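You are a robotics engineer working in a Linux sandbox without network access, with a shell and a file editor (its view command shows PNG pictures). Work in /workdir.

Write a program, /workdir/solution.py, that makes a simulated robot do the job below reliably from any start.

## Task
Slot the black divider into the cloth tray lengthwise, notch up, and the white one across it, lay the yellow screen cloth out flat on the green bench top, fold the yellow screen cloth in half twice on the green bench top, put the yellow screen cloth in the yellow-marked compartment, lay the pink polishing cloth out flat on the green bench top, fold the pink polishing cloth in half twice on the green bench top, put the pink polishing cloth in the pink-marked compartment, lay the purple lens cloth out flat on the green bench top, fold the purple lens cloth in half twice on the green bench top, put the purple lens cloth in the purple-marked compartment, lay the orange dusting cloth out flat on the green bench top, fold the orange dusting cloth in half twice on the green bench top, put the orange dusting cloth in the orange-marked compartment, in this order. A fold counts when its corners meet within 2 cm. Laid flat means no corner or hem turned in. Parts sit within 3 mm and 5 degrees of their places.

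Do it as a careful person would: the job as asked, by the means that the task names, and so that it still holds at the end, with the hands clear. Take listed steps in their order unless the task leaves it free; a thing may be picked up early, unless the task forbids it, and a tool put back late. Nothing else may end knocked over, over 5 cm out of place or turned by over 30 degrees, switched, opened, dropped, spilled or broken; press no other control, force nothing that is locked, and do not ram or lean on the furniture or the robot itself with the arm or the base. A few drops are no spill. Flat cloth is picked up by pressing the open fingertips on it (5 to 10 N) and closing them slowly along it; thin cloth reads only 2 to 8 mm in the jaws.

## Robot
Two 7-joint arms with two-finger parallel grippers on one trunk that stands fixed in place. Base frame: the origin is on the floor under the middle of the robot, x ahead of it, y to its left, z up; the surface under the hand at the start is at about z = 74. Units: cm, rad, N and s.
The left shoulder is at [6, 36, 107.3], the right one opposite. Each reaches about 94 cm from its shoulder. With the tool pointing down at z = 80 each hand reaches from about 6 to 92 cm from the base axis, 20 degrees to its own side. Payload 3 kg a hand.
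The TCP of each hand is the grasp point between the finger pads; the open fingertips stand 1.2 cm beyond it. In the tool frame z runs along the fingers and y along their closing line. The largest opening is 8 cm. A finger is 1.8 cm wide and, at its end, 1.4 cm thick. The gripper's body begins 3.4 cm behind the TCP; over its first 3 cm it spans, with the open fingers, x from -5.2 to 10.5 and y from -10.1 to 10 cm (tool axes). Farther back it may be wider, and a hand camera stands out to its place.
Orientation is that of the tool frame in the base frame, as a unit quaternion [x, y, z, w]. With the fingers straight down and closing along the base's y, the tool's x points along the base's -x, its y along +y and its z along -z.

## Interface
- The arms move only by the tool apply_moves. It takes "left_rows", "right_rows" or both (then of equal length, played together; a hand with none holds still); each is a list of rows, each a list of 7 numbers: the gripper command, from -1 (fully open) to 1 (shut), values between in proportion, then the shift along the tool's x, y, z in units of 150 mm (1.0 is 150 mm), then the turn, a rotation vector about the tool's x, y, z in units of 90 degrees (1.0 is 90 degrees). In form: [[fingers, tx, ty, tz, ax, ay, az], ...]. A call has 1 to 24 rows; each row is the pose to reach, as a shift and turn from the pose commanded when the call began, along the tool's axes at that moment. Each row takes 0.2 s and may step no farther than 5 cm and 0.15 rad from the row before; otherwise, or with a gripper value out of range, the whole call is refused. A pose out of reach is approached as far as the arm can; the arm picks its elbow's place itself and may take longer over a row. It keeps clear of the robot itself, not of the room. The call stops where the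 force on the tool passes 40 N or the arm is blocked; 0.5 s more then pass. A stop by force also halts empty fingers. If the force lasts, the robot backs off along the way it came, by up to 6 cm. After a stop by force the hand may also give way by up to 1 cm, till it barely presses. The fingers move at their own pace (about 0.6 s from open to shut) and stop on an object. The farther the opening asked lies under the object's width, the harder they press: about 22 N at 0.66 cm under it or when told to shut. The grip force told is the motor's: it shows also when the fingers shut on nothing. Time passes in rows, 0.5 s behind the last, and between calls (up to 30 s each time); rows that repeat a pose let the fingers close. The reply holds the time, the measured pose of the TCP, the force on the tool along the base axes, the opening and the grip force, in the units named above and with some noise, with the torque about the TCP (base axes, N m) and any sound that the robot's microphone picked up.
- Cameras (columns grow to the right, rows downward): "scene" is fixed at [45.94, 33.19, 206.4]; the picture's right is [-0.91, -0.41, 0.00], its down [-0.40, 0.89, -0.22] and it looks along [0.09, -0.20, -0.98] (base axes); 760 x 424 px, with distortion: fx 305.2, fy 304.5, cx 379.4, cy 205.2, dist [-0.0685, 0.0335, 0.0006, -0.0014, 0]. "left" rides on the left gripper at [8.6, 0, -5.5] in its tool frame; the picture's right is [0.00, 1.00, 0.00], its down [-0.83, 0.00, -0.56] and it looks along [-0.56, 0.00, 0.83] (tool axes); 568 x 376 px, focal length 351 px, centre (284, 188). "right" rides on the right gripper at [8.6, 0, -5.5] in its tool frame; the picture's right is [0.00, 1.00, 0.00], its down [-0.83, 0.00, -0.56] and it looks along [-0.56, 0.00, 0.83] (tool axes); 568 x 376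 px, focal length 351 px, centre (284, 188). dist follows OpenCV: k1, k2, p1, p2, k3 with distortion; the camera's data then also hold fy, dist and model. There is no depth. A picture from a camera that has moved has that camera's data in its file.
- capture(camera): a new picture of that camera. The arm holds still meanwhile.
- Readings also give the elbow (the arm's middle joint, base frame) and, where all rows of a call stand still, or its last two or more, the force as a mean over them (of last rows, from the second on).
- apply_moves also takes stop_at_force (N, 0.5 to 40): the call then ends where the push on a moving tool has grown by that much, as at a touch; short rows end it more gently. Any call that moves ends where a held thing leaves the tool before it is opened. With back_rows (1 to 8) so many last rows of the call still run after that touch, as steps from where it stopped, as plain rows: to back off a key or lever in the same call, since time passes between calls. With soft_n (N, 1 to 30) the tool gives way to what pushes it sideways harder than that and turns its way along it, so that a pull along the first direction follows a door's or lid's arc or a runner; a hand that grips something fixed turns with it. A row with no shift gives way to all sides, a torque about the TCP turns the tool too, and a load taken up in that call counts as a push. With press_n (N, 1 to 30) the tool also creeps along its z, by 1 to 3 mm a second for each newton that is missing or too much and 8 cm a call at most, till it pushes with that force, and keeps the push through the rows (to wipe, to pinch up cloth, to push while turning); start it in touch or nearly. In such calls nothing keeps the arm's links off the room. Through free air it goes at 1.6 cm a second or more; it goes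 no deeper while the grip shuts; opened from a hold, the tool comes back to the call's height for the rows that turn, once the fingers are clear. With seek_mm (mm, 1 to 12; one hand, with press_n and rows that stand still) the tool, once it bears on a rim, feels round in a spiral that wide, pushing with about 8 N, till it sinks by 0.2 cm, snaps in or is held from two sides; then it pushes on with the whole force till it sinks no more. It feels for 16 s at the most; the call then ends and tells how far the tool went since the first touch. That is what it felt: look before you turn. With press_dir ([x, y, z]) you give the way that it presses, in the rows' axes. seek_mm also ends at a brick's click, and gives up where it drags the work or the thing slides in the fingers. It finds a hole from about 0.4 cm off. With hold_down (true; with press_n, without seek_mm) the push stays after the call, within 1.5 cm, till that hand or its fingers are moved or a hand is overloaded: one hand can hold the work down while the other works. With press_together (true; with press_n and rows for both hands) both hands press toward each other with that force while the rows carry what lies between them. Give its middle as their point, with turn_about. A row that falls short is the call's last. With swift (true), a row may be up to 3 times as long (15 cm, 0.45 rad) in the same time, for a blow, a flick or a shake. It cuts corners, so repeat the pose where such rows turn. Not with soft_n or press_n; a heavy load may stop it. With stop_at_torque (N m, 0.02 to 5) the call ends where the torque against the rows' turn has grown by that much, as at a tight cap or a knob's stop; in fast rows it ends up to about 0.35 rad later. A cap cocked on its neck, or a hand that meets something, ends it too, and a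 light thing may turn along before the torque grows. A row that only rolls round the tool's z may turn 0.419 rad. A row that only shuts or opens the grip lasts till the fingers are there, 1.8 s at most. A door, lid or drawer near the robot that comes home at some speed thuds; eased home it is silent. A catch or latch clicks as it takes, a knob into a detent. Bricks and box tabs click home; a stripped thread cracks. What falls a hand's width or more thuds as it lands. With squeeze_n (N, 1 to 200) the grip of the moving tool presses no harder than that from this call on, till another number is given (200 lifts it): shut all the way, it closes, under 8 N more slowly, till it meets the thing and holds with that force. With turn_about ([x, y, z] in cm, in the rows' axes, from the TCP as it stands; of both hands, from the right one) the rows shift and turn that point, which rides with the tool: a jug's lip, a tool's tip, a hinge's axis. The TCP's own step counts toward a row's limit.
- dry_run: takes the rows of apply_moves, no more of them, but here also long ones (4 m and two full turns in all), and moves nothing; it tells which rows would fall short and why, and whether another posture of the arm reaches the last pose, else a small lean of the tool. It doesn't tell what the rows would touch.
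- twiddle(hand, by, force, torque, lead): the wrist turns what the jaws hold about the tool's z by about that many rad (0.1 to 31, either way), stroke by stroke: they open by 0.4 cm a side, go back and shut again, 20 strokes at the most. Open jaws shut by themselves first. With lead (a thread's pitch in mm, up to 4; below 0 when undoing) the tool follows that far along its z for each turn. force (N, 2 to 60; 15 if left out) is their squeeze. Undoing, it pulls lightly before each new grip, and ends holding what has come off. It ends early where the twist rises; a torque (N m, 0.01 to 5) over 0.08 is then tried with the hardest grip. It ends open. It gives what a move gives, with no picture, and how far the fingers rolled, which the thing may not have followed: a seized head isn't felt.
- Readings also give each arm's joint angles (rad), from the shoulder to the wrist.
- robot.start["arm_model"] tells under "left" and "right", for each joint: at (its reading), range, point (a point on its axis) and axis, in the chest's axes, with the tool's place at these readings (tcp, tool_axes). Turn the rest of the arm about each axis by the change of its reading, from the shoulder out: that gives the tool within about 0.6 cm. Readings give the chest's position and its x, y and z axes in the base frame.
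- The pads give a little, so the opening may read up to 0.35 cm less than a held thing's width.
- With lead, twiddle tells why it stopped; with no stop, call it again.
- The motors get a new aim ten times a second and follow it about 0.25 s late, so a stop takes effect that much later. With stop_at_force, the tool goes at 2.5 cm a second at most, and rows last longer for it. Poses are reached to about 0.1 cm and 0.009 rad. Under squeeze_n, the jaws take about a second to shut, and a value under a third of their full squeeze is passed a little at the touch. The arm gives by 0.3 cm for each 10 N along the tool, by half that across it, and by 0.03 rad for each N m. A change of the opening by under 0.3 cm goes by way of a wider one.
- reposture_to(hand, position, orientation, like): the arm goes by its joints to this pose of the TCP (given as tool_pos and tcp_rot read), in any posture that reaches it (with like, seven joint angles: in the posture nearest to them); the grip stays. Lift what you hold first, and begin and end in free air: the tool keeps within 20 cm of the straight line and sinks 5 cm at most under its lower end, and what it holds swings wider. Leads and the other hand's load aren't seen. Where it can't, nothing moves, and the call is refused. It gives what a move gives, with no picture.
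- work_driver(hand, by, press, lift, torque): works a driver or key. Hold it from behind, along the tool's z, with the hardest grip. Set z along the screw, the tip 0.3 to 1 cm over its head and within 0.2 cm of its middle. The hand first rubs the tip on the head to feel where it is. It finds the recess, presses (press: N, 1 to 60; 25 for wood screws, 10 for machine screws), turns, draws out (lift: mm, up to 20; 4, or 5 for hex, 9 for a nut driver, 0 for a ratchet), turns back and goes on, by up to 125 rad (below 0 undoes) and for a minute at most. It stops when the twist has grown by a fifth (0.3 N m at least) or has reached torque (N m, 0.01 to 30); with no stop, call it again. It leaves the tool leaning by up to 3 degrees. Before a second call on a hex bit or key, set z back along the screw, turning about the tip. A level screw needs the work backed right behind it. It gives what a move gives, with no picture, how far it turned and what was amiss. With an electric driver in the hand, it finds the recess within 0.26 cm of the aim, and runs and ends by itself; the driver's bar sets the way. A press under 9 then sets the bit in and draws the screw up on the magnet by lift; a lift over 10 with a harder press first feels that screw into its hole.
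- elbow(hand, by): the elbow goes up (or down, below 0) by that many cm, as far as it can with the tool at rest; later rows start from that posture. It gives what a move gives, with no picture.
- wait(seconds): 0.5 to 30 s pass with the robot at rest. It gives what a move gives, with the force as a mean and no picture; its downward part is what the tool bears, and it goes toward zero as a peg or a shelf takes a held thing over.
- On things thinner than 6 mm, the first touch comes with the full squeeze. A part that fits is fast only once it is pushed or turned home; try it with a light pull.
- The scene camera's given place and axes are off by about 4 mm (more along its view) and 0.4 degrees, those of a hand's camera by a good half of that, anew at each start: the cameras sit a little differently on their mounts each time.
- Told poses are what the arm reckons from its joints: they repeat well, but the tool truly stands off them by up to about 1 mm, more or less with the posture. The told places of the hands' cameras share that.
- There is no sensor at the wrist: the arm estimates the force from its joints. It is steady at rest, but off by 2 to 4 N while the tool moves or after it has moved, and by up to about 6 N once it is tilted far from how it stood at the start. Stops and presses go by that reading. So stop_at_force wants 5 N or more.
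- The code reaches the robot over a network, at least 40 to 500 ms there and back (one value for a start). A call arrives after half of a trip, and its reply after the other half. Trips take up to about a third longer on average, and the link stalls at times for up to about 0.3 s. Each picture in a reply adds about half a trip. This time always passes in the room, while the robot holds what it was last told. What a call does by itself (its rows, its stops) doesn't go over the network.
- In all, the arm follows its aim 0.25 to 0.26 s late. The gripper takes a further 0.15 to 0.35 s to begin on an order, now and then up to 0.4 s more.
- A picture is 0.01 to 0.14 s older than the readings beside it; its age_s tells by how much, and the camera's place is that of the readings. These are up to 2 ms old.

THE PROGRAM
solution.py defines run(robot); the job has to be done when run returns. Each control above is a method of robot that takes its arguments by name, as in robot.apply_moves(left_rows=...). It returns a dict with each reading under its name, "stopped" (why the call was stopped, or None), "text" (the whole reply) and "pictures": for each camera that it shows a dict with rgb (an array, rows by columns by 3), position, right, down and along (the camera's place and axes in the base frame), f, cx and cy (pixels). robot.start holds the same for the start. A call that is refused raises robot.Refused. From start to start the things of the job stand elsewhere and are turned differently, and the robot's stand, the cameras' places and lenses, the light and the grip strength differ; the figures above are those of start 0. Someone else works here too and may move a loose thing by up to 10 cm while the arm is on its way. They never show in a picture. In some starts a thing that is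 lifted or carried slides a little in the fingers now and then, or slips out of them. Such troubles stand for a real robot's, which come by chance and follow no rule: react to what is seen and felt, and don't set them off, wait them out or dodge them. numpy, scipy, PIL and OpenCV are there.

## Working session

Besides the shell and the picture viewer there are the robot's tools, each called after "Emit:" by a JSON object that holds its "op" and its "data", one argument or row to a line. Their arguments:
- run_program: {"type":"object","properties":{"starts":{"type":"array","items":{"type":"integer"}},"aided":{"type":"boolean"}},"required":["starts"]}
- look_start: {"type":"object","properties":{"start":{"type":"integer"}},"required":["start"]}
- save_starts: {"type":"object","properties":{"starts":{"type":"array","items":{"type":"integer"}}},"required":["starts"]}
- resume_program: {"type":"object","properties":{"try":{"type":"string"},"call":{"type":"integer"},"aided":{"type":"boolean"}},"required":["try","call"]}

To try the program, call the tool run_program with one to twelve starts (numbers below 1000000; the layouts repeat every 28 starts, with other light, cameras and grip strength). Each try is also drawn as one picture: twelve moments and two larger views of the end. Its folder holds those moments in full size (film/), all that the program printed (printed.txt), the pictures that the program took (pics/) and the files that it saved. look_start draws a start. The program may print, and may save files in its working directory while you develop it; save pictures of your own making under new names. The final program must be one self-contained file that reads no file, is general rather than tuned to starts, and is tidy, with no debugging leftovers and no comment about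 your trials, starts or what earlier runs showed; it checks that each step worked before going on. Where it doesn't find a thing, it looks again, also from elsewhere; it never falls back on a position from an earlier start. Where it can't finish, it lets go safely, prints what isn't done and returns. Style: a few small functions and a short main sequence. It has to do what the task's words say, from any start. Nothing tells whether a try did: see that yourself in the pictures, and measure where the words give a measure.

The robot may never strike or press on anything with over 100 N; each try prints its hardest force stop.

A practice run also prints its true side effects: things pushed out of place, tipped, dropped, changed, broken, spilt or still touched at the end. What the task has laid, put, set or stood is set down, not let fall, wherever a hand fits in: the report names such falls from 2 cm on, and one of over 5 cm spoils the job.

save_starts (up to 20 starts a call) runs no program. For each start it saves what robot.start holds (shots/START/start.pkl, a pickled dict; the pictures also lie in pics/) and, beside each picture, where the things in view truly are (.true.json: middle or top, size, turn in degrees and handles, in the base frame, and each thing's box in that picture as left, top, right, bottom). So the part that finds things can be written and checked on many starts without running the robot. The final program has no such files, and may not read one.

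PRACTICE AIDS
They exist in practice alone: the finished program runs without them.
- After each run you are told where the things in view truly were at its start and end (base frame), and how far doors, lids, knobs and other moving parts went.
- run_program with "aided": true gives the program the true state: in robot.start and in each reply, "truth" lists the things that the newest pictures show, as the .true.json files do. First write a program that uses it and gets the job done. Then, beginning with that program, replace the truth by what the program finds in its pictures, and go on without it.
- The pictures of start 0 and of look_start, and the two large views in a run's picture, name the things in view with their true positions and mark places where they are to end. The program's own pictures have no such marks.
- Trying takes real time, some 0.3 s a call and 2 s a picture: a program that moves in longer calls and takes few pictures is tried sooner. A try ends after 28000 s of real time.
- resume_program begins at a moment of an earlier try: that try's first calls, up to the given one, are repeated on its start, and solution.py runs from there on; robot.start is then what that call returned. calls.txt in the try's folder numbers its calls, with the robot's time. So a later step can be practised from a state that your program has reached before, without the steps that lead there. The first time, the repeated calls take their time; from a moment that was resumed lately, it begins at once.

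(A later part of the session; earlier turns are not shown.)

```bash
cd /workdir && wc -l src/*.py && cat src/4_cloth.py
```

```text
  221 src/1_core.py
  171 src/2_vision.py
  212 src/3_tray.py
  648 src/4_cloth.py
   48 src/5_main.py
   82 src/9_dbg.py
 1382 total
# ----------------------------------------------------------- handling cloth

CLOTH_SIDE = 25.0
FOLDED_SIDE = 12.8
CLOTH_THICKNESS = 0.15
FINGER_THICKNESS = 1.4
SOFT_GRIP = 0.03
LEFTWARD = np.array([0.0, 1.0])
STRIP_ANGLE = -18


def facing(hand):
    """The yaw at which a hand faces the other one."""
    return -90 * SIDE[hand]


def pair(left, right, lean=3, gap=None, splay=0):
    """Waypoints at which two hands touch the bench; they face each other, but for a splay to the rear."""
    yaw = wrap(heading(right - left) + 135) - 135
    return {"left": pose(left, TOUCH_Z, yaw - splay, lean, 0, gap),
            "right": pose(right, TOUCH_Z, yaw + 180 + splay, lean, 0, gap)}


def abreast(middle, span, ahead=0, **stance):
    """Waypoints of two hands side by side, with their line square to a direction."""
    return pair(middle + span / 2 * towards(ahead + 90), middle - span / 2 * towards(ahead + 90), **stance)


def carry(rig, spots, onward, steps, **options):
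    """Move hands in steps from their spots, each step as run, rise and, if need be, opening and outward roll."""
    def waypoint(hand, run, rise, gap=None, roll=0):
        return pose(spots[hand][:2] + run * onward, spots[hand][2] + rise, *spots[hand][3:5],
                    spots[hand][5] - SIDE[hand] * roll, gap)

    rig.move({hand: [waypoint(hand, *step) for step in steps] for hand in spots}, **options)


def pinch(rig, spots, height=0.6, press=0.17):
    """Feel down from a height till the open fingertips touch, press a little deeper and close them slowly.

    If a hand is rolled, its higher finger stays on the cloth while the other one scrapes along the bench.
    """
    def closing(spot, gap):
        roll = np.clip(np.radians(spot[5]) * (spot[6] + FINGER_THICKNESS) / (gap + FINGER_THICKNESS), -0.12, 0.12)
        slide = np.sign(roll) * (spot[6] - gap) / 2 - 1.2 * roll
        return pose(spot[:2] + slide * towards(spot[3] + 90), spot[2] + height - abs(roll) * gap / 2, *spot[3:5], np.degrees(roll), gap)

    above = {hand: closing(spot, spot[6]) for hand, spot in spots.items()}
    rig.move({hand: [spot + [*(-back * towards(spot[3])), rise, 0, 0, 0, 0] for back, rise in ((4, 12), (0, 4), (0, 1), (0, 0))]
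              for hand, spot in above.items()})
    sunk = {hand: spot[2] - rig.feel_down(hand) + press for hand, spot in above.items()}
    touch = [float(rig.place(h)[2]) for h in spots]  #dbg
    for ease in (0, 0.07, 0.14, 0.22):
        opening = max(rig.width(hand) for hand in spots)
        gaps = np.linspace(opening, SOFT_GRIP, int(opening / 0.37) + 2)
        with suppress(Mishap):
            rig.move({hand: [np.append(closing(spot, late)[:6] - [0, 0, sunk[hand] - ease, 0, 0, 0], gap)
                             for late, gap in zip([opening, *gaps], [*gaps, SOFT_GRIP])] for hand, spot in spots.items()}, hold=3)
            break
    log("   pinch", rig.state["t"], ease, touch, [(rig.state[h + "_force"][2], rig.width(h)) for h in spots])  #dbg


def corner_spot(hand, tip, inward, layers, bite, lean=0):
    """The waypoint with one finger on a corner of some layers and the other on the bench beyond its tip."""
    yaw = facing(hand) + wrap(heading(inward) + 90 - facing(hand), 180)
    roll = np.degrees(layers * CLOTH_THICKNESS / (bite + 1 + FINGER_THICKNESS)) * towards(yaw + 90) @ inward
    return pose(tip + (bite - 1) / 2 * inward, TOUCH_Z + layers * CLOTH_THICKNESS, yaw, lean, roll, bite + 1)


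def scooping(hand, edge, inward, run, z, roll, gap):
    """The waypoint that has the tip of a hand's outer pad some way in from a cloth's edge, at height z."""
    yaw = wrap(heading(inward) + 90 + 58 * SIDE[hand], 180) - 58 * SIDE[hand]
    offset, lift = turned([gap / 2, TOUCH_Z - BENCH_Z], roll)
    return pose(edge + (run + offset) * inward, z + lift, yaw, 0, roll * towards(yaw + 90) @ inward, gap)


def scoop(rig, edges, inward, steps):
    """Pin a cloth with one finger, turn up its edge like a page with the other and close them on it.

    Each step gives the outer pad's run and its rise over the height first felt, the roll and the opening.
    """
    def way(hand, *steps):
        return [scooping(hand, edges[hand], inward, run, floor[hand] + rise, *rest) for run, rise, *rest in steps]

    floor, (start, _, *stance) = dict.fromkeys(edges, BENCH_Z), steps[0]
    rig.move({hand: way(hand, *((start, rise, *stance) for rise in (8, 3, 1.2, 0.7))) for hand in edges})
    for hand in edges:
        floor[hand] += rig.feel_down(hand) - way(hand, (0, 0.05, *stance))[0][2]
    rig.move({hand: way(hand, *steps) for hand in edges}, pace=0.18, hold=2)
    log("   scoop", rig.state["t"], {h: (round(float(floor[h]), 2), rig.width(h)) for h in edges})  #dbg


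def take_corners(rig, tips, inward, layers=1):
    """Scoop up corners of a far hem, each with the hand of its side; tells whether all are held."""
    roll, drag = TUNE("roll", 1.75) * layers, TUNE("drag", 1.1) * (layers - 1)  # the drag brings the hems of two layers level
    steps = [(-1.1, -0.1, roll, 3.6), (-0.3, -0.1, roll, 2.8)]
    steps += [(drag + run, *rest) for run, *rest in (
        (-0.3, -0.1, roll, 2.8), (0.4, -0.1, 1.25 * roll, 2.1), (0.85, 0.2 + layers * CLOTH_THICKNESS, -8, 1.7),
        (1.3, 0.8, -2, 1.7), (2.3, 0.8, 0, 1.2), (3.5, 1.2, 0, SOFT_GRIP))]
    for deeper in (0, 0.6):
        hems = {hand: tip + TUNE("inset", 0.9) * turned(inward, 90 * SIDE[hand]) + deeper * inward
                for hand, tip in tips.items() if not rig.holds(hand)}
        if hems:
            scoop(rig, hems, inward, steps)
    grips(rig, tips)  #dbg
    return all(rig.holds(hand) for hand in tips)


def iron(rig, edges, dwell=1):
    """Pin a cloth with one finger and wipe it flat with the other, out to an edge.

    Each hand is given a point of the edge and the direction inward from there.
    """
    def way(hand, *steps):
        return [scooping(hand, *edges[hand], run, floor[hand] + rise, -np.degrees(slant / (gap + FINGER_THICKNESS)), gap)
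                for run, rise, slant, gap in steps]

    floor = dict.fromkeys(edges, BENCH_Z)
    rig.move({hand: way(hand, (0, 12, 0, 0.3), (5, 5, 0, 0.3), (5, 1.6, 0, 0.3), (5, 1, 0, 0.3)) for hand in edges})
    for hand in edges:
        floor[hand] += rig.feel_down(hand) - TOUCH_Z - 0.08
    with suppress(Mishap):
        rig.move({hand: way(hand, (5, 0, 0, 0.3), (4.3, 0.1, 0.1, 1), (1.3, 0.1, 0.1, 3.8), (1.1, 0, 0, 3.8)) for hand in edges},
                 pace=0.2, hold=dwell)
    log("   iron", rig.state["t"], {h: (round(float(floor[h]), 2), rig.state[h + "_force"]) for h in edges}, rig.state["stopped"])  #dbg
    rig.move({hand: way(hand, (1.1, 1, 0, 3.8), (1.1, 4, 0, 3.8), (-3, 12, 0, 3.8)) for hand in edges})


def pat(rig, hand, xy, yaw):
    """Press the shut fingertips on a cloth."""
    rig.move({hand: [pose(xy, TOUCH_Z + 5, yaw, 0, 0, 0.2), pose(z=TOUCH_Z + 1.4)]}, pace=3, hold=1)
    rig.feel_down(hand)
    rig.move({hand: [pose(z=TOUCH_Z + 1.4), pose(z=TOUCH_Z + 5)]})


def check_grip(rig, *hands):
    grips(rig, hands)  #dbg
    if not all(rig.holds(hand) for hand in hands):
        raise Mishap("the cloth is not in the fingers")


def depth_in(outline, xy):
    """How far a point lies inside an outline; negative outside."""
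    return cv2.pointPolygonTest(outline, (float(xy[0]), float(xy[1])), True)


def find_cloth(rig, site, colour):
    """Outline of a cloth, wherever on the bench it lies."""
    for hand, near in (("left", (11, 66)), ("left", (19, 60)), ("left", (0, 40)), ("right", (0, 5)), ("right", (25, 15))):
        if hand == "left":
            rig.move({hand: [view_pose(np.append(site.tray + near, BENCH_Z), 54, -10, -25)], "right": [rig.rest["right"]]})
            rig.raise_elbows()
        if colour in site.note_cloths(rig.look(hand) if hand == "left" else look_at(rig, hand, site.tray + near)):
            return site.cloths[colour]
    raise Mishap(f"the {colour} cloth was not found")


def pick_up(rig, site, colour):
    """Lift a cloth, however it lies, by a spot clear of other things; returns the hand that holds it."""
    outline, others = site.cloths[colour], [site.cloths[other] for other in site.cloths if other != colour]

    def drawback(hand, xy):
        crowding = sum(max(0, 6 + depth_in(other, xy)) for other in others) + 3 * max(0, 7 - site.room_at(xy))
        strain = max(0, abs(reach(hand, xy) - 54) - 22) + 2 * (hand == "right")
        return norm(xy - site.work) + 5 * (2 * max(0, 3.5 - depth_in(outline, xy)) + crowding + strain)

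    grid = middle_of(outline) + np.mgrid[-14:14:0.7, -14:14:0.7].reshape(2, -1).T
    hand, spot = min(((hand, xy) for xy in grid if depth_in(outline, xy) > 0 for hand in SIDE),
                     key=lambda choice: drawback(*choice))
    pinch(rig, {hand: pose(spot, TOUCH_Z, 0, 0, 0, 5.5)}, height=1.4)
    rig.move({hand: [pose(z=BENCH_Z + 10), pose(spot + 4 * unit(site.work - spot), BENCH_Z + 33)]}, pace=3.5)
    check_grip(rig, hand)
    return hand


def put_down(rig, hand, place):
    """Lower a hanging cloth into a heap on the bench."""
    rig.move({hand: [pose(place), pose(z=BENCH_Z + 5)]}, pace=4)
    rig.move({hand: [pose(gap=8), pose(), pose(), pose(z=BENCH_Z + 14), pose(place - [8, 0], BENCH_Z + 28)]})


# ------------------------------------------------- opening a cloth in the air

HANG_AXIS = np.array([50.0, 0.0])
HANG_Z = BENCH_Z + 51
VIEW_DISTANCE = 34
VIEW_TURNS = (-68, -23, 22, 67)


def approach_yaw(hand):
    return -102 * SIDE[hand]


def hanging_mask(picture, colour):
    """The hanging cloth, without things of its colour on the bench behind it."""
    mask = tint_mask(picture, colour, against_grey=True)
    pixels = np.argwhere(mask)
    mask[tuple(pixels[unit(rays(picture, pixels[:, ::-1]))[:, 2] < -0.11].T)] = 0
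    blobs = sorted(contours(mask), key=cv2.contourArea)
    if not blobs or cv2.contourArea(blobs[-1]) < 1500:
        raise Mishap("no cloth hangs from the hand")
    return cv2.drawContours(np.zeros_like(mask), blobs[-1:], 0, 1, -1)


def beside(picture, mask, points):
    """How far points show outside a mask: once with height counting much, once hardly."""
    pixels = project(picture, points).T[::-1]
    return np.array([map_coordinates(distance_transform_edt(mask == 0, sampling=(weight, 1)), pixels, order=0, cval=999)
                     for weight in (4, 0.15)]) * VIEW_DISTANCE / picture["f"]


def hanging_shape(rig, holder, colour):
    """Turn the cloth before the other hand's camera and carve its lower part out of space.

    Returns points measured from the grip, and the margin that the cloth's sway added to them.
    """
    viewer, grip = OTHER[holder], np.append(HANG_AXIS, HANG_Z)

    def misses(points, turn, level):
        view = view_pose(grip + [0, 0, level + 8], VIEW_DISTANCE, approach_yaw(viewer), 70)
        rig.move({holder: [pose(HANG_AXIS, HANG_Z, facing(holder) + turn, 0, 0)], viewer: [view]}, smooth=True, hold=1)
        picture = rig.look(viewer)
        keep_view(rig, holder, picture, turn)  #dbg
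        return beside(picture, hanging_mask(picture, colour), grip + turned(points, turn))

    plane = turned(np.mgrid[0:1, -15:15:0.3, -37:-3:0.3].reshape(3, -1).T, approach_yaw(viewer) - VIEW_TURNS[0])
    low = np.min(plane[:, 2] + 3 * misses(plane, VIEW_TURNS[0], -31)[0])
    space = np.mgrid[-13:13:0.3, -13:13:0.3, low - 7:low + 11:0.3].reshape(3, -1).T
    strict, loose = np.sort([misses(space, turn, low) for turn in VIEW_TURNS], axis=0).swapaxes(0, 1)
    miss = np.maximum(strict[-2], loose[-1])  # a tip seen edge-on may be missing from one view
    margin = miss[np.argmin(space[:, 2] + 3 * miss)] + 0.3
    if margin > 3:
        raise Mishap("the hanging cloth cannot be made out")
    return space[miss < margin], margin


def corner_hold(shape):
    """The lowest corner of a hanging shape and the side from which it is easiest to reach."""
    tip = shape[shape[:, 2].argmin()]
    tip = shape[(norm(shape - tip) < 1.8) & (shape[:, 2] < tip[2] + 1.3)].mean(axis=0)
    spot = np.append(tip[:2], shape[:, 2].min() + 1.4)
    around = (shape - spot)[shape[:, 2] < spot[2] + 6, :2]
    return spot, {side: np.max(around @ towards(side)) for side in range(0, 360, 10)}


def hem_holds(shape, margin):
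    """The two places where the hems rise from the lowest corner, each with the side it faces."""
    level = shape[:, 2].min() + 5
    cut = shape[np.abs(shape[:, 2] - level) < 0.2, :2]
    across = np.linalg.svd(cut - cut.mean(axis=0), full_matrices=False)[2][0]
    holds = []
    for out in (across, -across):
        extent = cut @ out
        end = cut[extent > extent.max() - 2].mean(axis=0)
        holds.append((np.append(end + (extent.max() - margin - 1.2 - end @ out) * out, level), heading(out)))
    return holds


def turn_for(holder, side):
    """How far the holder must turn to show a side of the cloth to the other hand."""
    return wrap(approach_yaw(OTHER[holder]) + 180 - side)


def take_hanging(rig, holder, spot, side):
    """Close the free hand, held level, on a spot of the hanging cloth."""
    taker, turn = OTHER[holder], turn_for(holder, side)
    xy, z = HANG_AXIS + turned(spot[:2], turn), HANG_Z + spot[2]
    yaw = approach_yaw(taker)
    back = pose(xy - 10 * towards(yaw), z - 1, yaw, 85, 0, 6)
    rig.move({holder: [pose(yaw=facing(holder) + turn)], taker: [back]}, smooth=True, hold=6)
    aim_error(rig, taker, np.append(xy, z), turn)  #dbg
    rig.move({taker: [pose(xy - 4 * towards(yaw)), pose(xy, z), pose(), pose(gap=3), pose(gap=0)]}, pace=2, hold=3)
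    grips(rig, [taker])  #dbg
    if not rig.holds(taker):
        rig.move({taker: [pose(gap=8), back]})
    return rig.holds(taker)


def level_hands(rig, holder, span, z, pitch):
    """Swing the two grips side by side."""
    taker = OTHER[holder]
    start = {hand: rig.measured(hand) for hand in SIDE}
    middle, apart = (rig.place(holder) + rig.place(taker)) / 2, rig.place(holder) - rig.place(taker)
    ways = {holder: [], taker: []}
    for share in (0.25, 0.5, 0.75, 1):
        half = unit(unit(apart) * (1 - share) + [0, SIDE[holder] * share, 0]) * (norm(apart) * (1 - share) + span * share) / 2
        for hand, sign in ((holder, 1), (taker, -1)):
            place = middle * (1 - share) + np.append(HANG_AXIS, z) * share + sign * half
            yaw = np.interp(share, [0, 0.6], [start[hand][3], facing(hand)])
            ways[hand].append(pose(place, place[2], yaw, start[hand][4] * (1 - share) + pitch * share, 0))
    rig.move(ways, pace=4.2)


def hand_over(rig, holder):
    taker = OTHER[holder]
    level_hands(rig, holder, min(norm(rig.place(holder) - rig.place(taker)) - 0.5, 13), HANG_Z - 9, 45)
    check_grip(rig, taker)
    away = HANG_AXIS + [0, 24 * SIDE[holder]]
    rig.move({holder: [pose(gap=8), pose(), pose(), pose(away), pose(z=HANG_Z - 20, yaw=approach_yaw(holder), pitch=60)],
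< truncated lines 308-385 >
...lunt, ragged))  #dbg
    return max(blunt, ragged, *0.6 * np.abs(np.sort(sides) - [width, width, length, length]))


def far_hem(site, outline):
    """Left and right corner of a straight, square hem on the far side of an outline, or None."""
    found = []
    tips = see_corners(outline)
    for right, ahead, back in tips:
        for left, on, behind in tips:
            along = heading(left - right)
            bends = np.array([heading(ahead), heading(-behind), heading(back) - 90, heading(on) - 90]) - along
            awkward = max(0, abs(wrap(along - 95)) - 40) + 20 * max(0, reach("left", left) - 78, reach("right", right) - 78)
            awkward += 40 * (min(site.room_at(left + 2.4 * towards(along - 135)), site.room_at(right + 2.4 * towards(along - 45))) < 3.3)
            found.append((abs(norm(left - right) - CLOTH_SIDE + 0.5) + np.abs(wrap(bends)).sum() / 12 + awkward / 4, left, right))
    flaw, left, right = min(found, key=lambda hem: hem[0], default=(np.inf,) * 3)
    log("  hem flaw", np.round(flaw, 1), left, right)  #dbg
    return (left, right) if flaw < 9 else None


def lay_by_hem(rig, site, left, right):
    """Lift a cloth by both corners of its far hem, pull that hem taut and draw the cloth out flat."""
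    middle, ahead = (left + right) / 2, heading(right - left) + 90
    inward = -towards(ahead)
    if not take_corners(rig, {"left": left, "right": right}, inward):
        spots = abreast(middle, norm(right - left) - 2, ahead)
        return carry(rig, spots, inward, [(3, 2), (1, 0.8), (0, 0.8, 3), (0, 0.8), (0, 0.8), (0, 5)], pace=1.2)
    span = norm(rig.place("left") - rig.place("right"))
    carry(rig, abreast(middle, span, ahead), inward, [(7, 7), (9, CLOTH_SIDE + 3)], pace=3)
    carry(rig, abreast(middle, CLOTH_SIDE + 1, ahead), inward, [(9, CLOTH_SIDE + 3)], pace=0.1, stop_at_force=5)
    log("   taut", span, norm(rig.place("left") - rig.place("right")), rig.state["left_force"], rig.state["right_force"], (rig.state["stopped"] or "")[:60])  #dbg
    lay_down(rig, site.work - [CLOTH_SIDE / 2, 0], norm(rig.place("left") - rig.place("right")) - TUNE("ease", 0.9), 0)


def smooth_out(rig, site, colour, outline):
    """Wipe out the corners of a spread cloth, two opposite ones at a time; returns its new outline."""
    box = see_rectangle(outline)
    for left, right in ((0, 2), (3, 1)):
        iron(rig, {"left": corner_of(box, left), "right": corner_of(box, right)})
    return survey(rig, site, colour, site.work)


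def lay_flat(rig, site, colour):
    """Spread a cloth out in the work area; returns its outline."""
    outline, hem_lifts = find_cloth(rig, site, colour), 0
    for _ in range(TUNE("lays", 12)):
        hem = far_hem(site, outline)
        hem_lifts = hem_lifts + 1 if hem and cv2.contourArea(outline) > 0.4 * CLOTH_SIDE ** 2 and hem_lifts < 4 else 0
        if hem_lifts:
            lay_by_hem(rig, site, *hem)
        else:
            open_in_air(rig, site, colour)
        outline = survey(rig, site, colour, site.work)
        if cv2.contourArea(outline) > 0.9 * CLOTH_SIDE ** 2:
            outline = smooth_out(rig, site, colour, outline)
            if misshape(outline, CLOTH_SIDE, CLOTH_SIDE) < 0.8:
                return outline
    raise Mishap("the cloth does not lie flat")


def fold_first(rig, site, colour, outline):
    """Lift the flat cloth by its middle line and draw it down doubled; returns its new outline.

    Its near corners come to overhang the bench, so that a finger can later get under them.
    """
    near_left, near_right, far_right, far_left = see_rectangle(outline)
    left, right = (near_left + far_left) / 2, (near_right + far_right) / 2
    spots = pair(left + 6.5 * unit(right - left), right + 1.75 * unit(left - right), gap=TUNE("g1", 4.8))
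    along, onward = towards(STRIP_ANGLE), towards(STRIP_ANGLE + 90)
    pinch(rig, spots)
    carry(rig, spots, onward, [(0, 3)], pace=1.5)
    check_grip(rig, *SIDE)
    carry(rig, spots, onward, [(0, 14)], pace=2)
    tips = np.array([site.edge - TUNE("over", 2.7), max(site.work[1] - 7, 7)])
    grip = tips + 12.1 * onward + 6.5 * along
    ends = pair(grip, grip + norm(spots["left"][:2] - spots["right"][:2]) * along)
    ends["right"][4] = 16
    swing_round(rig, ends, onward, -17, 14)
    corners(rig, "doubled")  #dbg
    carry(rig, ends, onward, [(-17, 11), (-15, 9.2), (-10, 7.5)], pace=2)
    ends["left"][4] = -8  # keeps the wrist off the shoulder
    carry(rig, ends, onward, [(-5.5, 4.5), (-2, 2.2), (0, 1)], pace=2)
    wipe = [(2.5, 1.3), (3.3, 1), (4, 0.5), (4.1, 0.35), (4.1, 0.35), (4.1, 1.3), (4.1, 2.3)]
    carry(rig, ends, onward, [(0, 1, 1)], hold=1)
    carry(rig, ends, onward, [(gap / 2 - 0.5, 1, gap) for gap in (2, 3, 4, 4)] + wipe, pace=1.2)
    carry(rig, ends, along, [(6, 9)])
    NOW["tag"] = "f1"  #dbg
    rig.move({"left": [pose(grip + [14, 12], BENCH_Z + 20)], "right": [pose(grip + [22, -14], BENCH_Z + 16, 90)]})
    outline = look_down(rig, colour, tips + 12 * along + 6 * onward)
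    if misshape(outline, CLOTH_SIDE / 2, CLOTH_SIDE) > TUNE("f1", 1.1):
        raise Mishap("the first fold is uneven")
    return outline


def corner_of(box, index):
    """A corner of a box and the direction that halves its angle."""
    return box[index], unit(unit(box[index - 1] - box[index]) + unit(box[index - 3] - box[index]))


def corner_near(rig, hand, colour, box, index):
    """Where a hand's camera now sees a near corner, which may have slid along its side or risen."""
    picture, (tip, inward) = rig.look(hand), corner_of(box, index)
    cloth, eye = see_spread(picture, colour), picture["position"][:2]
    cloth = cloth[norm(cloth - tip) < 5]
    if not len(cloth):
        raise Mishap("the cloth has slid away")
    sight, across = cloth[np.argmin(cloth @ inward)] - eye, box[0] - box[1]
    return eye + sight * min(1, (tip - eye) @ across / (sight @ across))


def leaves_layer(rig, colour, inward):
    """Whether a layer still lies beyond the right hand's fingers after they have scooped up a corner."""
    cloth = see_spread(rig.look("right"), colour) - rig.place("right")[:2]
    log("   beyond", np.min(cloth[norm(cloth) < 6] @ inward, initial=0))  #dbg
    return np.any((norm(cloth) < 6) & (cloth @ inward < -2.4))


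def let_go(rig, spots, onward):
    """Open the hands on corners that stand up between their fingers and tip those over, without dragging them."""
    carry(rig, spots, onward, [(0, 1.1), (0, 1.1, 1.2)], pace=1.2, hold=1)
    carry(rig, spots, onward, [(0, 1.1, 2), (0.4, 1.3, 3), (0.9, TUNE("wipe", 1.6), 4)], hold=1)
    rel(rig, "opened", *NOW.get("ref", (spots["right"][:2], -onward))); shot(rig, "right", "open")  #dbg
    carry(rig, spots, onward, [(run, TUNE("wipe", 1.6)) for run in (1.4, 3.4)] + [(3.8, 1), (3.8, 1), (3.8, 1.6), (3.8, 4)], pace=0.6)
    rel(rig, "wiped", *NOW.get("ref", (spots["right"][:2], -onward))); shot(rig, "right", "wiped")  #dbg


def take_far_end(rig, colour, outline, box):
    """Take both far corners of a doubled cloth in the right hand and the crease's far end in the left."""
    along, across = unit(box[2] + box[3] - box[0] - box[1]), unit(box[3] - box[2])
    near = outline[norm(outline - box[2]) < 3 - depth_in(outline, box[2])] - box[2]
    tip = box[2] + np.max(near @ along) * along + np.min(near @ across) * across
    for _ in range(3):
        rel(rig, "strip", tip, along)  #dbg
        if take_corners(rig, {"right": tip}, -along, 2) and not leaves_layer(rig, colour, -along):
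            break
        rel(rig, "missed", tip, along); shot(rig, "right", "miss")  #dbg
        let_go(rig, {"right": pose(tip - 1.5 * along + 0.9 * across, TOUCH_Z, rig.aim["right"][3], 0, 0)}, along)
    check_grip(rig, "right")
    rel(rig, "scooped", tip, along); shot(rig, "right", "scoop")  #dbg
    rig.move({"right": [pose(box[2] - 1.7 * along + 0.8 * across, TOUCH_Z + 1.6, heading(across), 24, 0)]}, pace=1)
    for deeper in (0, 0.6, 1.1):
        if not rig.holds("left"):
            tip = box[3] - across - deeper * (along + across / 2)
            pinch(rig, {"left": corner_spot("left", tip, turned(-along, 10), 1.6, 2.6, lean=5)}, 0.7, 0.15)
    shot(rig, "left", "scoop")  #dbg
    check_grip(rig, *SIDE)


def turn_over(rig, colour, box):
    """Lay the far end of a doubled cloth, which the hands hold, onto its near end."""
    def arc(corner, *steps):
        end = [box[0], corner] + turned(np.array(TUNE("land", [[2, -0.9], [1.5, 0.9]])), heading(along))
        spots = [pair(*(start + share * (end - start)), lean=22) for share, _ in steps]
        for both, (share, _) in zip(spots, steps):
            both["left"][[2, 5]] += [0.5 * share, -18 * share]  # keeps the wrist off the shoulder
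        rig.move({hand: [both[hand] + [0, 0, rise, 0, 0, 0, 0] for both, (_, rise) in zip(spots, steps)] for hand in SIDE}, pace=2)
        return spots[-1]

    along, start = unit(box[2] + box[3] - box[0] - box[1]), np.array([rig.place(hand)[:2] for hand in SIDE])
    arc(box[1], (0.05, 2), (0.16, 5), (0.33, 7.5), (0.55, 8), (0.75, 6))
    corner = corner_near(rig, "right", colour, box, 1)
    log("   end moved", turned(corner - box[1], -heading(along)).round(1).tolist()); shot(rig, "right", "aim")  #dbg
    spots = arc(corner, (0.88, 3.5), (0.96, 2), (1, 1.1))
    grips(rig, SIDE); rel(rig, "land", box[1], along); NOW["ref"] = box[1], along; shot(rig, "right", "land"); shot(rig, "left", "land")  #dbg
    let_go(rig, spots, -along)
    carry(rig, spots, along, [(12, 12)])


def look_down(rig, colour, place, z=BENCH_Z + 0.3):
    """Outline of a folded cloth, seen by the right hand from close above a place."""
    rig.move({"right": [view_pose(np.append(place, z), 36, 0, -30), pose(gap=8)], "left": [rig.rest["left"]]})
    rig.raise_elbows()
    picture = rig.look("right")
    outline = see_cloth(picture, colour, z)
    keep_survey(rig, picture, outline, place)  #dbg
    if outline is None:
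        raise Mishap(f"the {colour} cloth is not where it was put")
    return outline


def fold_second(rig, colour, outline):
    """Fold the doubled cloth end onto end and press the crease; returns its new outline."""
    NOW["tag"] = "f1"  #dbg
    box = see_rectangle(outline, STRIP_ANGLE)
    order(rig, box); log("   tip at", box[1])  #dbg
    take_far_end(rig, colour, outline, box)
    turn_over(rig, colour, box)
    NOW["tag"] = "f2"  #dbg
    box = see_rectangle(look_down(rig, colour, (box[0] + box[1] + 2 * box.mean(axis=0)) / 4), STRIP_ANGLE)
    along = unit(box[2] + box[3] - box[0] - box[1])
    for share in (0.25, 0.75):
        pat(rig, "right", box[2] + share * (box[3] - box[2]) - 1 * along, heading(along))
    rel(rig, "patted", *NOW["ref"])  #dbg
    outline = look_down(rig, colour, box.mean(axis=0))
    rel(rig, "folded", *NOW.pop("ref"))  #dbg
    if misshape(outline, FOLDED_SIDE, FOLDED_SIDE) > TUNE("f2", 1.5):
        raise Mishap("the second fold is uneven")
    return outline


def take_tips(rig, colour, brink, overhang, inward):
    """Turn up the corners of a folded cloth that overhang the bench's brink, and lift the cloth by them."""
    def go(*steps, **options):
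        """Each step gives run and rise of the outer and of the inner fingertip."""
        spans = [np.subtract(step[2:], step[:2]) for step in steps]
        rig.move({"right": [scooping("right", brink, inward, step[0], BENCH_Z + step[1], heading(span), norm(span))
                            for step, span in zip(steps, spans)]}, **options)

    out = -min(overhang, 3.4) - 0.5
    go((out, 8, out + 7.9, 9), (out, 2, out + 7.5, 4.7), (out, -1.2, out + 7.5, 1.5))
    go((-2.7, -1.95, 4.8, 0.72), (-0.9, -1.5, 4.8, 0.72), (-0.9, 0.7, 4.8, 2.8), (-0.9, 0.9, 1.1, 1.7), (-0.7, 0.65, 1, 0.65),
       (1 - SOFT_GRIP, 0.65, 1, 0.65), pace=0.18, hold=2)
    shot(rig, "right", "tips"); allc(rig, "tips")  #dbg
    if leaves_layer(rig, colour, inward):
        raise Mishap("a corner of the cloth was left behind")
    rig.move({"right": [pose(brink + run * inward, TOUCH_Z + rise) for run, rise in ((1.2, 3.5), (3, 9), (10, 19), (13, 23))]}, pace=1.5)
    shot(rig, "right", "tips"); allc(rig, "up")  #dbg
    check_grip(rig, "right")


def drape(rig, place, onward):
    """Draw a cloth that hangs by its corners down into a compartment, let go and wipe the corners flat."""
    def go(*steps, **options):
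        rig.move({"right": [pose(place + run * onward, TOUCH_Z + 0.4 + rise, heading(onward) - 90, 0, -lean, gap)
                            for run, rise, lean, gap in steps]}, **options)

    go((2, 23, 15, None), smooth=True)
    rig.raise_elbows()
    go((-12, 22, 42, None), smooth=True, hold=3)
    go((-12, 17, 42, None), (-9, 14.5, 36, None), (-5, 11.5, 26, None), (0, 7, 16, None), (3, 3, 8, None), (4.2, 1.1, 0, None), pace=2)
    shot(rig, "right", "drape"); rel(rig, "drape", place, onward)  #dbg
    go((4.2, 1.1, 0, 1), (4.7, 1.1, 0, 2), *[(4.9, 1.1, 0, 2.4)] * 2, (6.7, 1.1, 0, 2.4), (6.7, 4.5, 0, 2.4), pace=1.2)
    shot(rig, "right", "drape"); rel(rig, "let go", place, onward)  #dbg
    go((2, 4, 0, 0.2), *[(2, 1, 0, 0.2)] * 2, (7, 1, 0, 0.2), *[(7, 0.5, 0, 0.2)] * 3, (7, 5, 0, 0.2), pace=1.2)


def stow(rig, site, colour, outline):
    """Take the folded cloth to its compartment."""
    site.marks = find_marks(rig, "right", site.marks)
    place, onward = site.marks[TUNE("to", colour)], towards(wrap(tray_pose(site.marks)[1], 90) + 45)
    box = see_rectangle(look_down(rig, colour, middle_of(outline)), STRIP_ANGLE)
    rel(rig, "pushed", *corner_of(box, 1))  #dbg
    tip, inward = corner_of(box, 1)
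    overhang = (site.edge - tip[0]) / inward[0]
    log("   overhang", overhang)  #dbg
    take_tips(rig, colour, tip + overhang * inward, overhang, inward)
    drape(rig, place, onward)
    NOW["tag"] = "in"  #dbg
    outline = look_down(rig, colour, place, TRAY_FLOOR_Z + 0.4)
    rel(rig, "stowed", place, onward)  #dbg
    if norm(middle_of(outline) - place) > 2.5 or misshape(outline, FOLDED_SIDE, FOLDED_SIDE) > 1.5:
        raise Mishap("the cloth does not lie folded in its compartment")


def withdraw(rig, hand):
    """Open a hand and take it up, away from the other one and to its rest."""
    place = rig.place(hand)
    room = max(0, 18 - abs(place - rig.place(OTHER[hand]))[1])
    rig.move({hand: [pose(gap=max(rig.width(hand), 2.5)), pose(), pose(), pose(z=max(place[2], BENCH_Z + 6)),
                     pose(place[:2] + room * SIDE[hand] * LEFTWARD, max(place[2], BENCH_Z + 18)), rig.rest[hand]]})


def set_down(rig, site):
    """Lower whatever the hands hold onto the work area and take them to their rests."""
    for hand in sorted(SIDE, key=lambda hand: rig.holds(hand) * rig.place(hand)[2]):
        with suppress(Mishap):
            if rig.holds(hand) and not rig.holds(OTHER[hand]) and rig.place(hand)[2] > BENCH_Z + 5:
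                rig.move({hand: [pose(z=BENCH_Z + 35, pitch=0, roll=0)]})
                put_down(rig, hand, site.work + 6 * LEFTWARD)
            withdraw(rig, hand)
```

```bash
cd /workdir && cat src/5_main.py && cat src/9_dbg.py && cat dev/m4.py
```

```text
# ------------------------------------------------------------------ the job

def clear_work_area(rig, site):
    """The orange cloth comes last but lies in the way: heap it at the back of the bench."""
    for shade in DIVIDERS:
        site.stands[shade] = find_divider(rig, "right", shade, site.stand)
    find_cloth(rig, site, "orange")
    put_down(rig, pick_up(rig, site, "orange"), site.tray + [35, 65])


def do_cloth(rig, site, colour):
    NOW.update(col=colour, tag="lay")  #dbg
    outline = lay_flat(rig, site, colour)
    outline = fold_first(rig, site, colour, outline)
    outline = fold_second(rig, colour, outline)
    stow(rig, site, colour, outline)


def persist(step, rig, site, *what, tries=6):
    """Do a step, starting it afresh after each mishap."""
    for tries_left in reversed(range(TUNE("tries", tries))):
        try:
            return step(rig, site, *what)
        except Mishap as mishap:
            log("MISHAP", rig.state["t"], what, mishap)  #dbg
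            set_down(rig, site)
            if not tries_left:
                raise


def run(robot):
    rig = Rig(robot)
    steps = [(fit_divider, shade, "divider") for shade in DIVIDERS] + [(do_cloth, colour, "cloth") for colour in COLOURS]
    steps = steps[TUNE("first", 0):TUNE("steps", 6)]  #dbg
    try:
        site = Site(find_marks(rig, "right"))
        rig.rest["left"][1] += site.work[1]
        for hand in ("right", "left"):
            calibrate(rig, hand, site.tray)
        log("MOUNT", {h: m.round(3).tolist() for h, m in rig.mount.items()})  #dbg
        persist(clear_work_area, rig, site)
        while steps:
            persist(steps[0][0], rig, site, steps[0][1])
            log("DONE", steps[0][1], rig.state["t"])  #dbg
            steps.pop(0)
        rig.move({hand: [rig.rest[hand]] for hand in SIDE})
    except Mishap as mishap:
        print(f"Stopped because {mishap}. Not done:", ", ".join(f"the {name} {kind}" for _, name, kind in steps))
import pickle, traceback
np.set_printoptions(precision=2, suppress=True, linewidth=220, legacy='1.25')
NOW = dict(col='orange', shade='black', tag='', tune={}); REC = []; VIEWS = []
def log(*a):
    with open('log.txt', 'a') as f: print(*[round(float(x), 2) if isinstance(x, (float, np.floating)) else x for x in a], file=f)
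def TUNE(k, v): return NOW['tune'].get(k, v)
def truth(rig, key, field='centre'):
    for t in rig.state.get('truth', []):
        if t['name'].startswith(key) and field in t: return t
def tc(rig): return truth(rig, NOW['col'], 'own_corners')
def trace(rig, tracks, options):
    s = rig.state
    miss = {h: float(norm(rig.place(h) - t[-1, :3])) for h, t in tracks.items()}
    with open('trace.txt', 'a') as f:
        print(s['t'], *[f"{h[0]} {rig.measured(h)} F{np.array(s[h+'_force'])} q{np.array(s[h+'_joint angles'])}" for h in tracks], options, s['stopped'] or '', file=f)
    if not options and not s['stopped'] and (max(miss.values()) > 0.6): log('   !!', s['t'], *[round(m, 1) for m in miss.values()], [l[:5] + l[l.find(':'):][:110] for l in s['text'].split('\n') if 'short' in l])
    for l in s['text'].split('\n'):
        if 'sound' in l.lower() or 'heard' in l.lower(): log('   SOUND', s['t'], l[:100])
def thing(rig, hand, tag):
    t = truth(rig, NOW['shade']); y = truth(rig, 'cloth tray')
    log('   ', tag, rig.state['t'], rig.place(hand), 'F', np.array(rig.state[hand + '_force']), t and (t['centre'], t.get('yaw'), t.get('tilt')), y and y['centre'][:2])
def divider_error(rig, hand, shade, middle, angle):
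    NOW['shade'] = shade; t = truth(rig, shade)
    log('divider', shade, hand, middle, angle, t and turned(middle - t['centre'][:2], -t['yaw']))
def grips(rig, hands):
    t = tc(rig); out = []
    for h in hands:
        d = (np.array(t['own_corners']) - rig.place(h)) @ rig.axes(h) if t else np.zeros((1, 3))
        out += [rig.width(h), rig.state[h + '_grasp_force'], d[np.argmin(norm(d))].round(1)]
    log('   grips', *out)
def corners(rig, tag):
    t = tc(rig)
    if t: log('   corners', tag, t['own_corners'])
def aim_error(rig, hand, p, turn):
    t = tc(rig)
    if t:
        c = np.array(t['own_corners']); log('   aim turn', round(turn), 'corner', ((c - p) @ rig.axes(hand))[np.argmin(norm(c - p))].round(1), 'drops', np.sort(HANG_Z - c[:, 2]))
def small(p): return dict(p, rgb=cv2.imencode('.png', p['rgb'])[1])
def keep_view(rig, holder, picture, turn):
    t = tc(rig)
    with open('views.pkl', 'ab') as f: pickle.dump(dict(pic=small(picture), turn=turn, holder=holder, col=NOW['col'], t=rig.state['t'], corners=t and t['own_corners']), f)
def spread_of(t):
    c = np.array(t['own_corners']); return np.sort(norm(c[:, None] - c)[np.triu_indices(4, 1)]).round(1)
def keep_survey(rig, picture, outline, work):
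    t = tc(rig)
    with open('rec.pkl', 'ab') as f: pickle.dump(dict(pic=small(picture), truth=t, col=NOW['col'], tag=NOW['tag'], W=work, t=rig.state['t']), f)
    log(' survey', NOW['col'], NOW['tag'], 't', rig.state['t'], 'area', outline is not None and round(cv2.contourArea(outline)), t and (t['lies_open'], t['top_z']), t and spread_of(t))


N = [0]
def shot(rig, hand, name):
    p = rig.look(hand); N[0] += 1; im = p['rgb'][::-1, ::-1, ::-1][:280, 24:544] if not TUNE('zoom', 0) else cv2.resize(p['rgb'][::-1, ::-1, ::-1][:150, 144:424], (520, 280))
    cv2.imwrite(f'x_{N[0]:02d}{hand[0]}{name}.png', cv2.resize(np.clip(im * (110 / im.mean()), 0, 255).astype(np.uint8), None, fx=.55, fy=.55, interpolation=cv2.INTER_AREA))
_run = run
def run(robot):
    try: _run(robot)
    except Exception: log(traceback.format_exc())

def rel(rig, tag, origin, along):
    t = tc(rig)
    if t: log('   rel', tag, turned(np.array(t['own_corners'])[NOW.get('order', [0, 1, 2, 3])] - [*origin, 74], -heading(along)).round(1).tolist(), spread_of(t)[-1])
def keep_close(rig, picture, near, inward):
    with open('close.pkl', 'ab') as f: pickle.dump(dict(pic=small(picture), truth=tc(rig), col=NOW['col'], order=NOW.get('order'), near=near, inward=inward, t=rig.state['t']), f)

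def side_shot(rig, hand, target, yaw, pitch, dist):
    rig.move({hand: [view_pose(target, dist, yaw, pitch)]}); shot(rig, hand, 'side')

def film(rig, target=None, yaw=0, pitch=0, dist=48, hand='left'):
    if not TUNE('film', 0): return
    if target is not None: rig.move({hand: [view_pose(target, dist, yaw, pitch)]})
    N[0] += 1; im = rig.look(hand)['rgb'][::-1, ::-1, ::-1][110:266, 179:389]
    cv2.imwrite(f'x_{N[0]:02d}film.png', cv2.resize(np.clip(im * (110 / im.mean()), 0, 255).astype(np.uint8), None, fx=4/3, fy=4/3))

def order(rig, box):
    t = tc(rig)
    if t:
        c = np.array(t['own_corners']); k = np.argsort(norm(c[:, :2] - box[2]))
        NOW['order'] = sorted(k[:2], key=lambda i: c[i, 2]) + sorted(k[2:], key=lambda i: -c[i, 2])

def allc(rig, tag):
    t = tc(rig)
    if t: log('   ', tag, rig.width('right'), ((np.array(t['own_corners'])[NOW.get('order', [0, 1, 2, 3])] - rig.place('right')) @ rig.axes('right')).round(1).tolist())
NOW['tune'].update(steps=3, tries=1, f1=1.3, f2=2, lays=6)
_run2 = run
def run(robot):
    NOW['tune']['to'] = COLOURS[int(robot.start['pictures']['left']['rgb'].sum()) % 4]; log('TO', NOW['tune']['to'])
    _run2(robot)
```

```bash
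cd /workdir && sed -n 300,390p src/4_cloth.py
```

```text
              taker: [pose(), pose(), pose(), pose(z=HANG_Z - 4), pose(HANG_AXIS, HANG_Z, facing(taker) - 30, 0)]})


def swing_round(rig, spots, onward, run, rise):
    """Bring the hands to a step from their spots, keeping the cloth between them stretched."""
    start = {hand: rig.measured(hand) for hand in SIDE}
    spans = [norm(both["left"][:2] - both["right"][:2]) for both in (start, spots)]
    ways = {hand: [] for hand in SIDE}
    for share in np.linspace(0, 1, 5)[1:]:
        now = {hand: start[hand] + share * (spot + [*(run * onward), rise, 0, 0, 0, 0] - start[hand])
               for hand, spot in spots.items()}
        middle = (now["left"][:2] + now["right"][:2]) / 2
        for hand, spot in now.items():
            ways[hand].append(pose(middle + np.interp(share, [0, 1], spans) / 2 * unit(spot[:2] - middle), *spot[2:6]))
    rig.move(ways, smooth=True, hold=3)
    check_grip(rig, *SIDE)


def lay_down(rig, place, span, ahead):
    """Draw a cloth that hangs between the hands backward onto the bench, and let go of it at a place."""
    spots, onward = abreast(place, span, ahead), -towards(ahead)
    run = place[0] - 63
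    swing_round(rig, spots, onward, run, 28)
    corners(rig, "hanging"); log("   F", rig.state["left_force"], rig.state["right_force"])  #dbg
    carry(rig, spots, onward, [(run, 24.5), (run + 4, 21), (-4, 2.8), (0, 0.6)], pace=2.5)
    carry(rig, spots, onward, [(gap / 2 - 0.5, 0.6, gap) for gap in (1, 2, 3, 4, 4, 4)] + [(2, 2, 4, 4), (2, 6, 4, 10)], pace=1.2)


def open_in_air(rig, site, colour):
    """Regrip till the cloth hangs by a corner, take a far hem too and lay it down with one fold left in it."""
    if pick_up(rig, site, colour) == "right":
        put_down(rig, "right", site.work + 6 * LEFTWARD)
        return
    rig.move({"left": [pose(), pose(HANG_AXIS, HANG_Z, facing("left") - 40)],
              "right": [pose((55, -42), 104, 100, 0), pose((55, -30), 104, approach_yaw("right"), 55)]})
    holder = "left"
    for _ in range(7):
        rig.raise_elbows()
        shape, margin = hanging_shape(rig, holder, colour)
        log("  hang", holder, "t", rig.state["t"], "low", shape[:, 2].min().round(1), "margin", margin)  #dbg
        if shape[:, 2].min() > -1.15 * CLOTH_SIDE:
            spot, bulk = corner_hold(shape)
            side = min(bulk, key=lambda side: max(bulk[side], 2.5) + (turn_for(holder, side) / 75) ** 2)
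            if take_hanging(rig, holder, spot, side):
                hand_over(rig, holder)
                holder = OTHER[holder]
        elif take_hanging(rig, holder, *min(hem_holds(shape, margin), key=lambda hold: abs(turn_for(holder, hold[1])))):
            span = norm(rig.place("left") - rig.place("right")) + 0.5
            level_hands(rig, holder, span, HANG_Z - 17, 15)
            return lay_down(rig, site.work + [-4.5, 2], span, 18 * SIDE[holder])
    raise Mishap("the cloth would not open")


# --------------------------------------------------- flattening and folding

def survey(rig, site, colour, place):
    """Outline of the cloth in the work area, seen from above a place."""
    rig.move({"left": [pose(z=BENCH_Z + 14, gap=8), view_pose(np.append(place, BENCH_Z), 45, -90, -28)],
              "right": [pose(rig.place("right")[:2] - 8 * LEFTWARD, BENCH_Z + 14, gap=8),
                        pose(site.work - [5, 34], BENCH_Z + 22, 45, 0, 0)]})
    rig.raise_elbows()
    picture = rig.look("left")
    outline, bench = site.note_cloths(picture).get(colour), see_spread(picture, "green")
    site.edge = np.percentile(bench[np.abs(bench[:, 1] - place[1]) < 20, 0], 0.3)
    log("   edge", site.edge)  #dbg
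    keep_survey(rig, picture, outline, site.work)  #dbg
    if outline is None:
        raise Mishap(f"the {colour} cloth is not in the work area")
    return outline


def misshape(outline, width, length):
    """How far, at worst, an outline is from a full rectangle of a size."""
    box = see_rectangle(outline)
    sides = norm(box - np.roll(box, -1, axis=0))
    blunt = max(-depth_in(outline, corner) for corner in box)
    ragged = max(abs(depth_in(np.float32(box), xy)) for xy in outline)
    log("  shape", sides, "blunt %.2f ragged %.2f" % (blunt, ragged))  #dbg
    return max(blunt, ragged, *0.6 * np.abs(np.sort(sides) - [width, width, length, length]))


def far_hem(site, outline):
    """Left and right corner of a straight, square hem on the far side of an outline, or None."""
    found = []
    tips = see_corners(outline)
    for right, ahead, back in tips:
        for left, on, behind in tips:
            along = heading(left - right)
            bends = np.array([heading(ahead), heading(-behind), heading(back) - 90, heading(on) - 90]) - along
            awkward = max(0, abs(wrap(along - 95)) - 40) + 20 * max(0, reach("left", left) - 78, reach("right", right) - 78)
            awkward += 40 * (min(site.room_at(left + 2.4 * towards(along - 135)), site.room_at(right + 2.4 * towards(along - 45))) < 3.3)
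```

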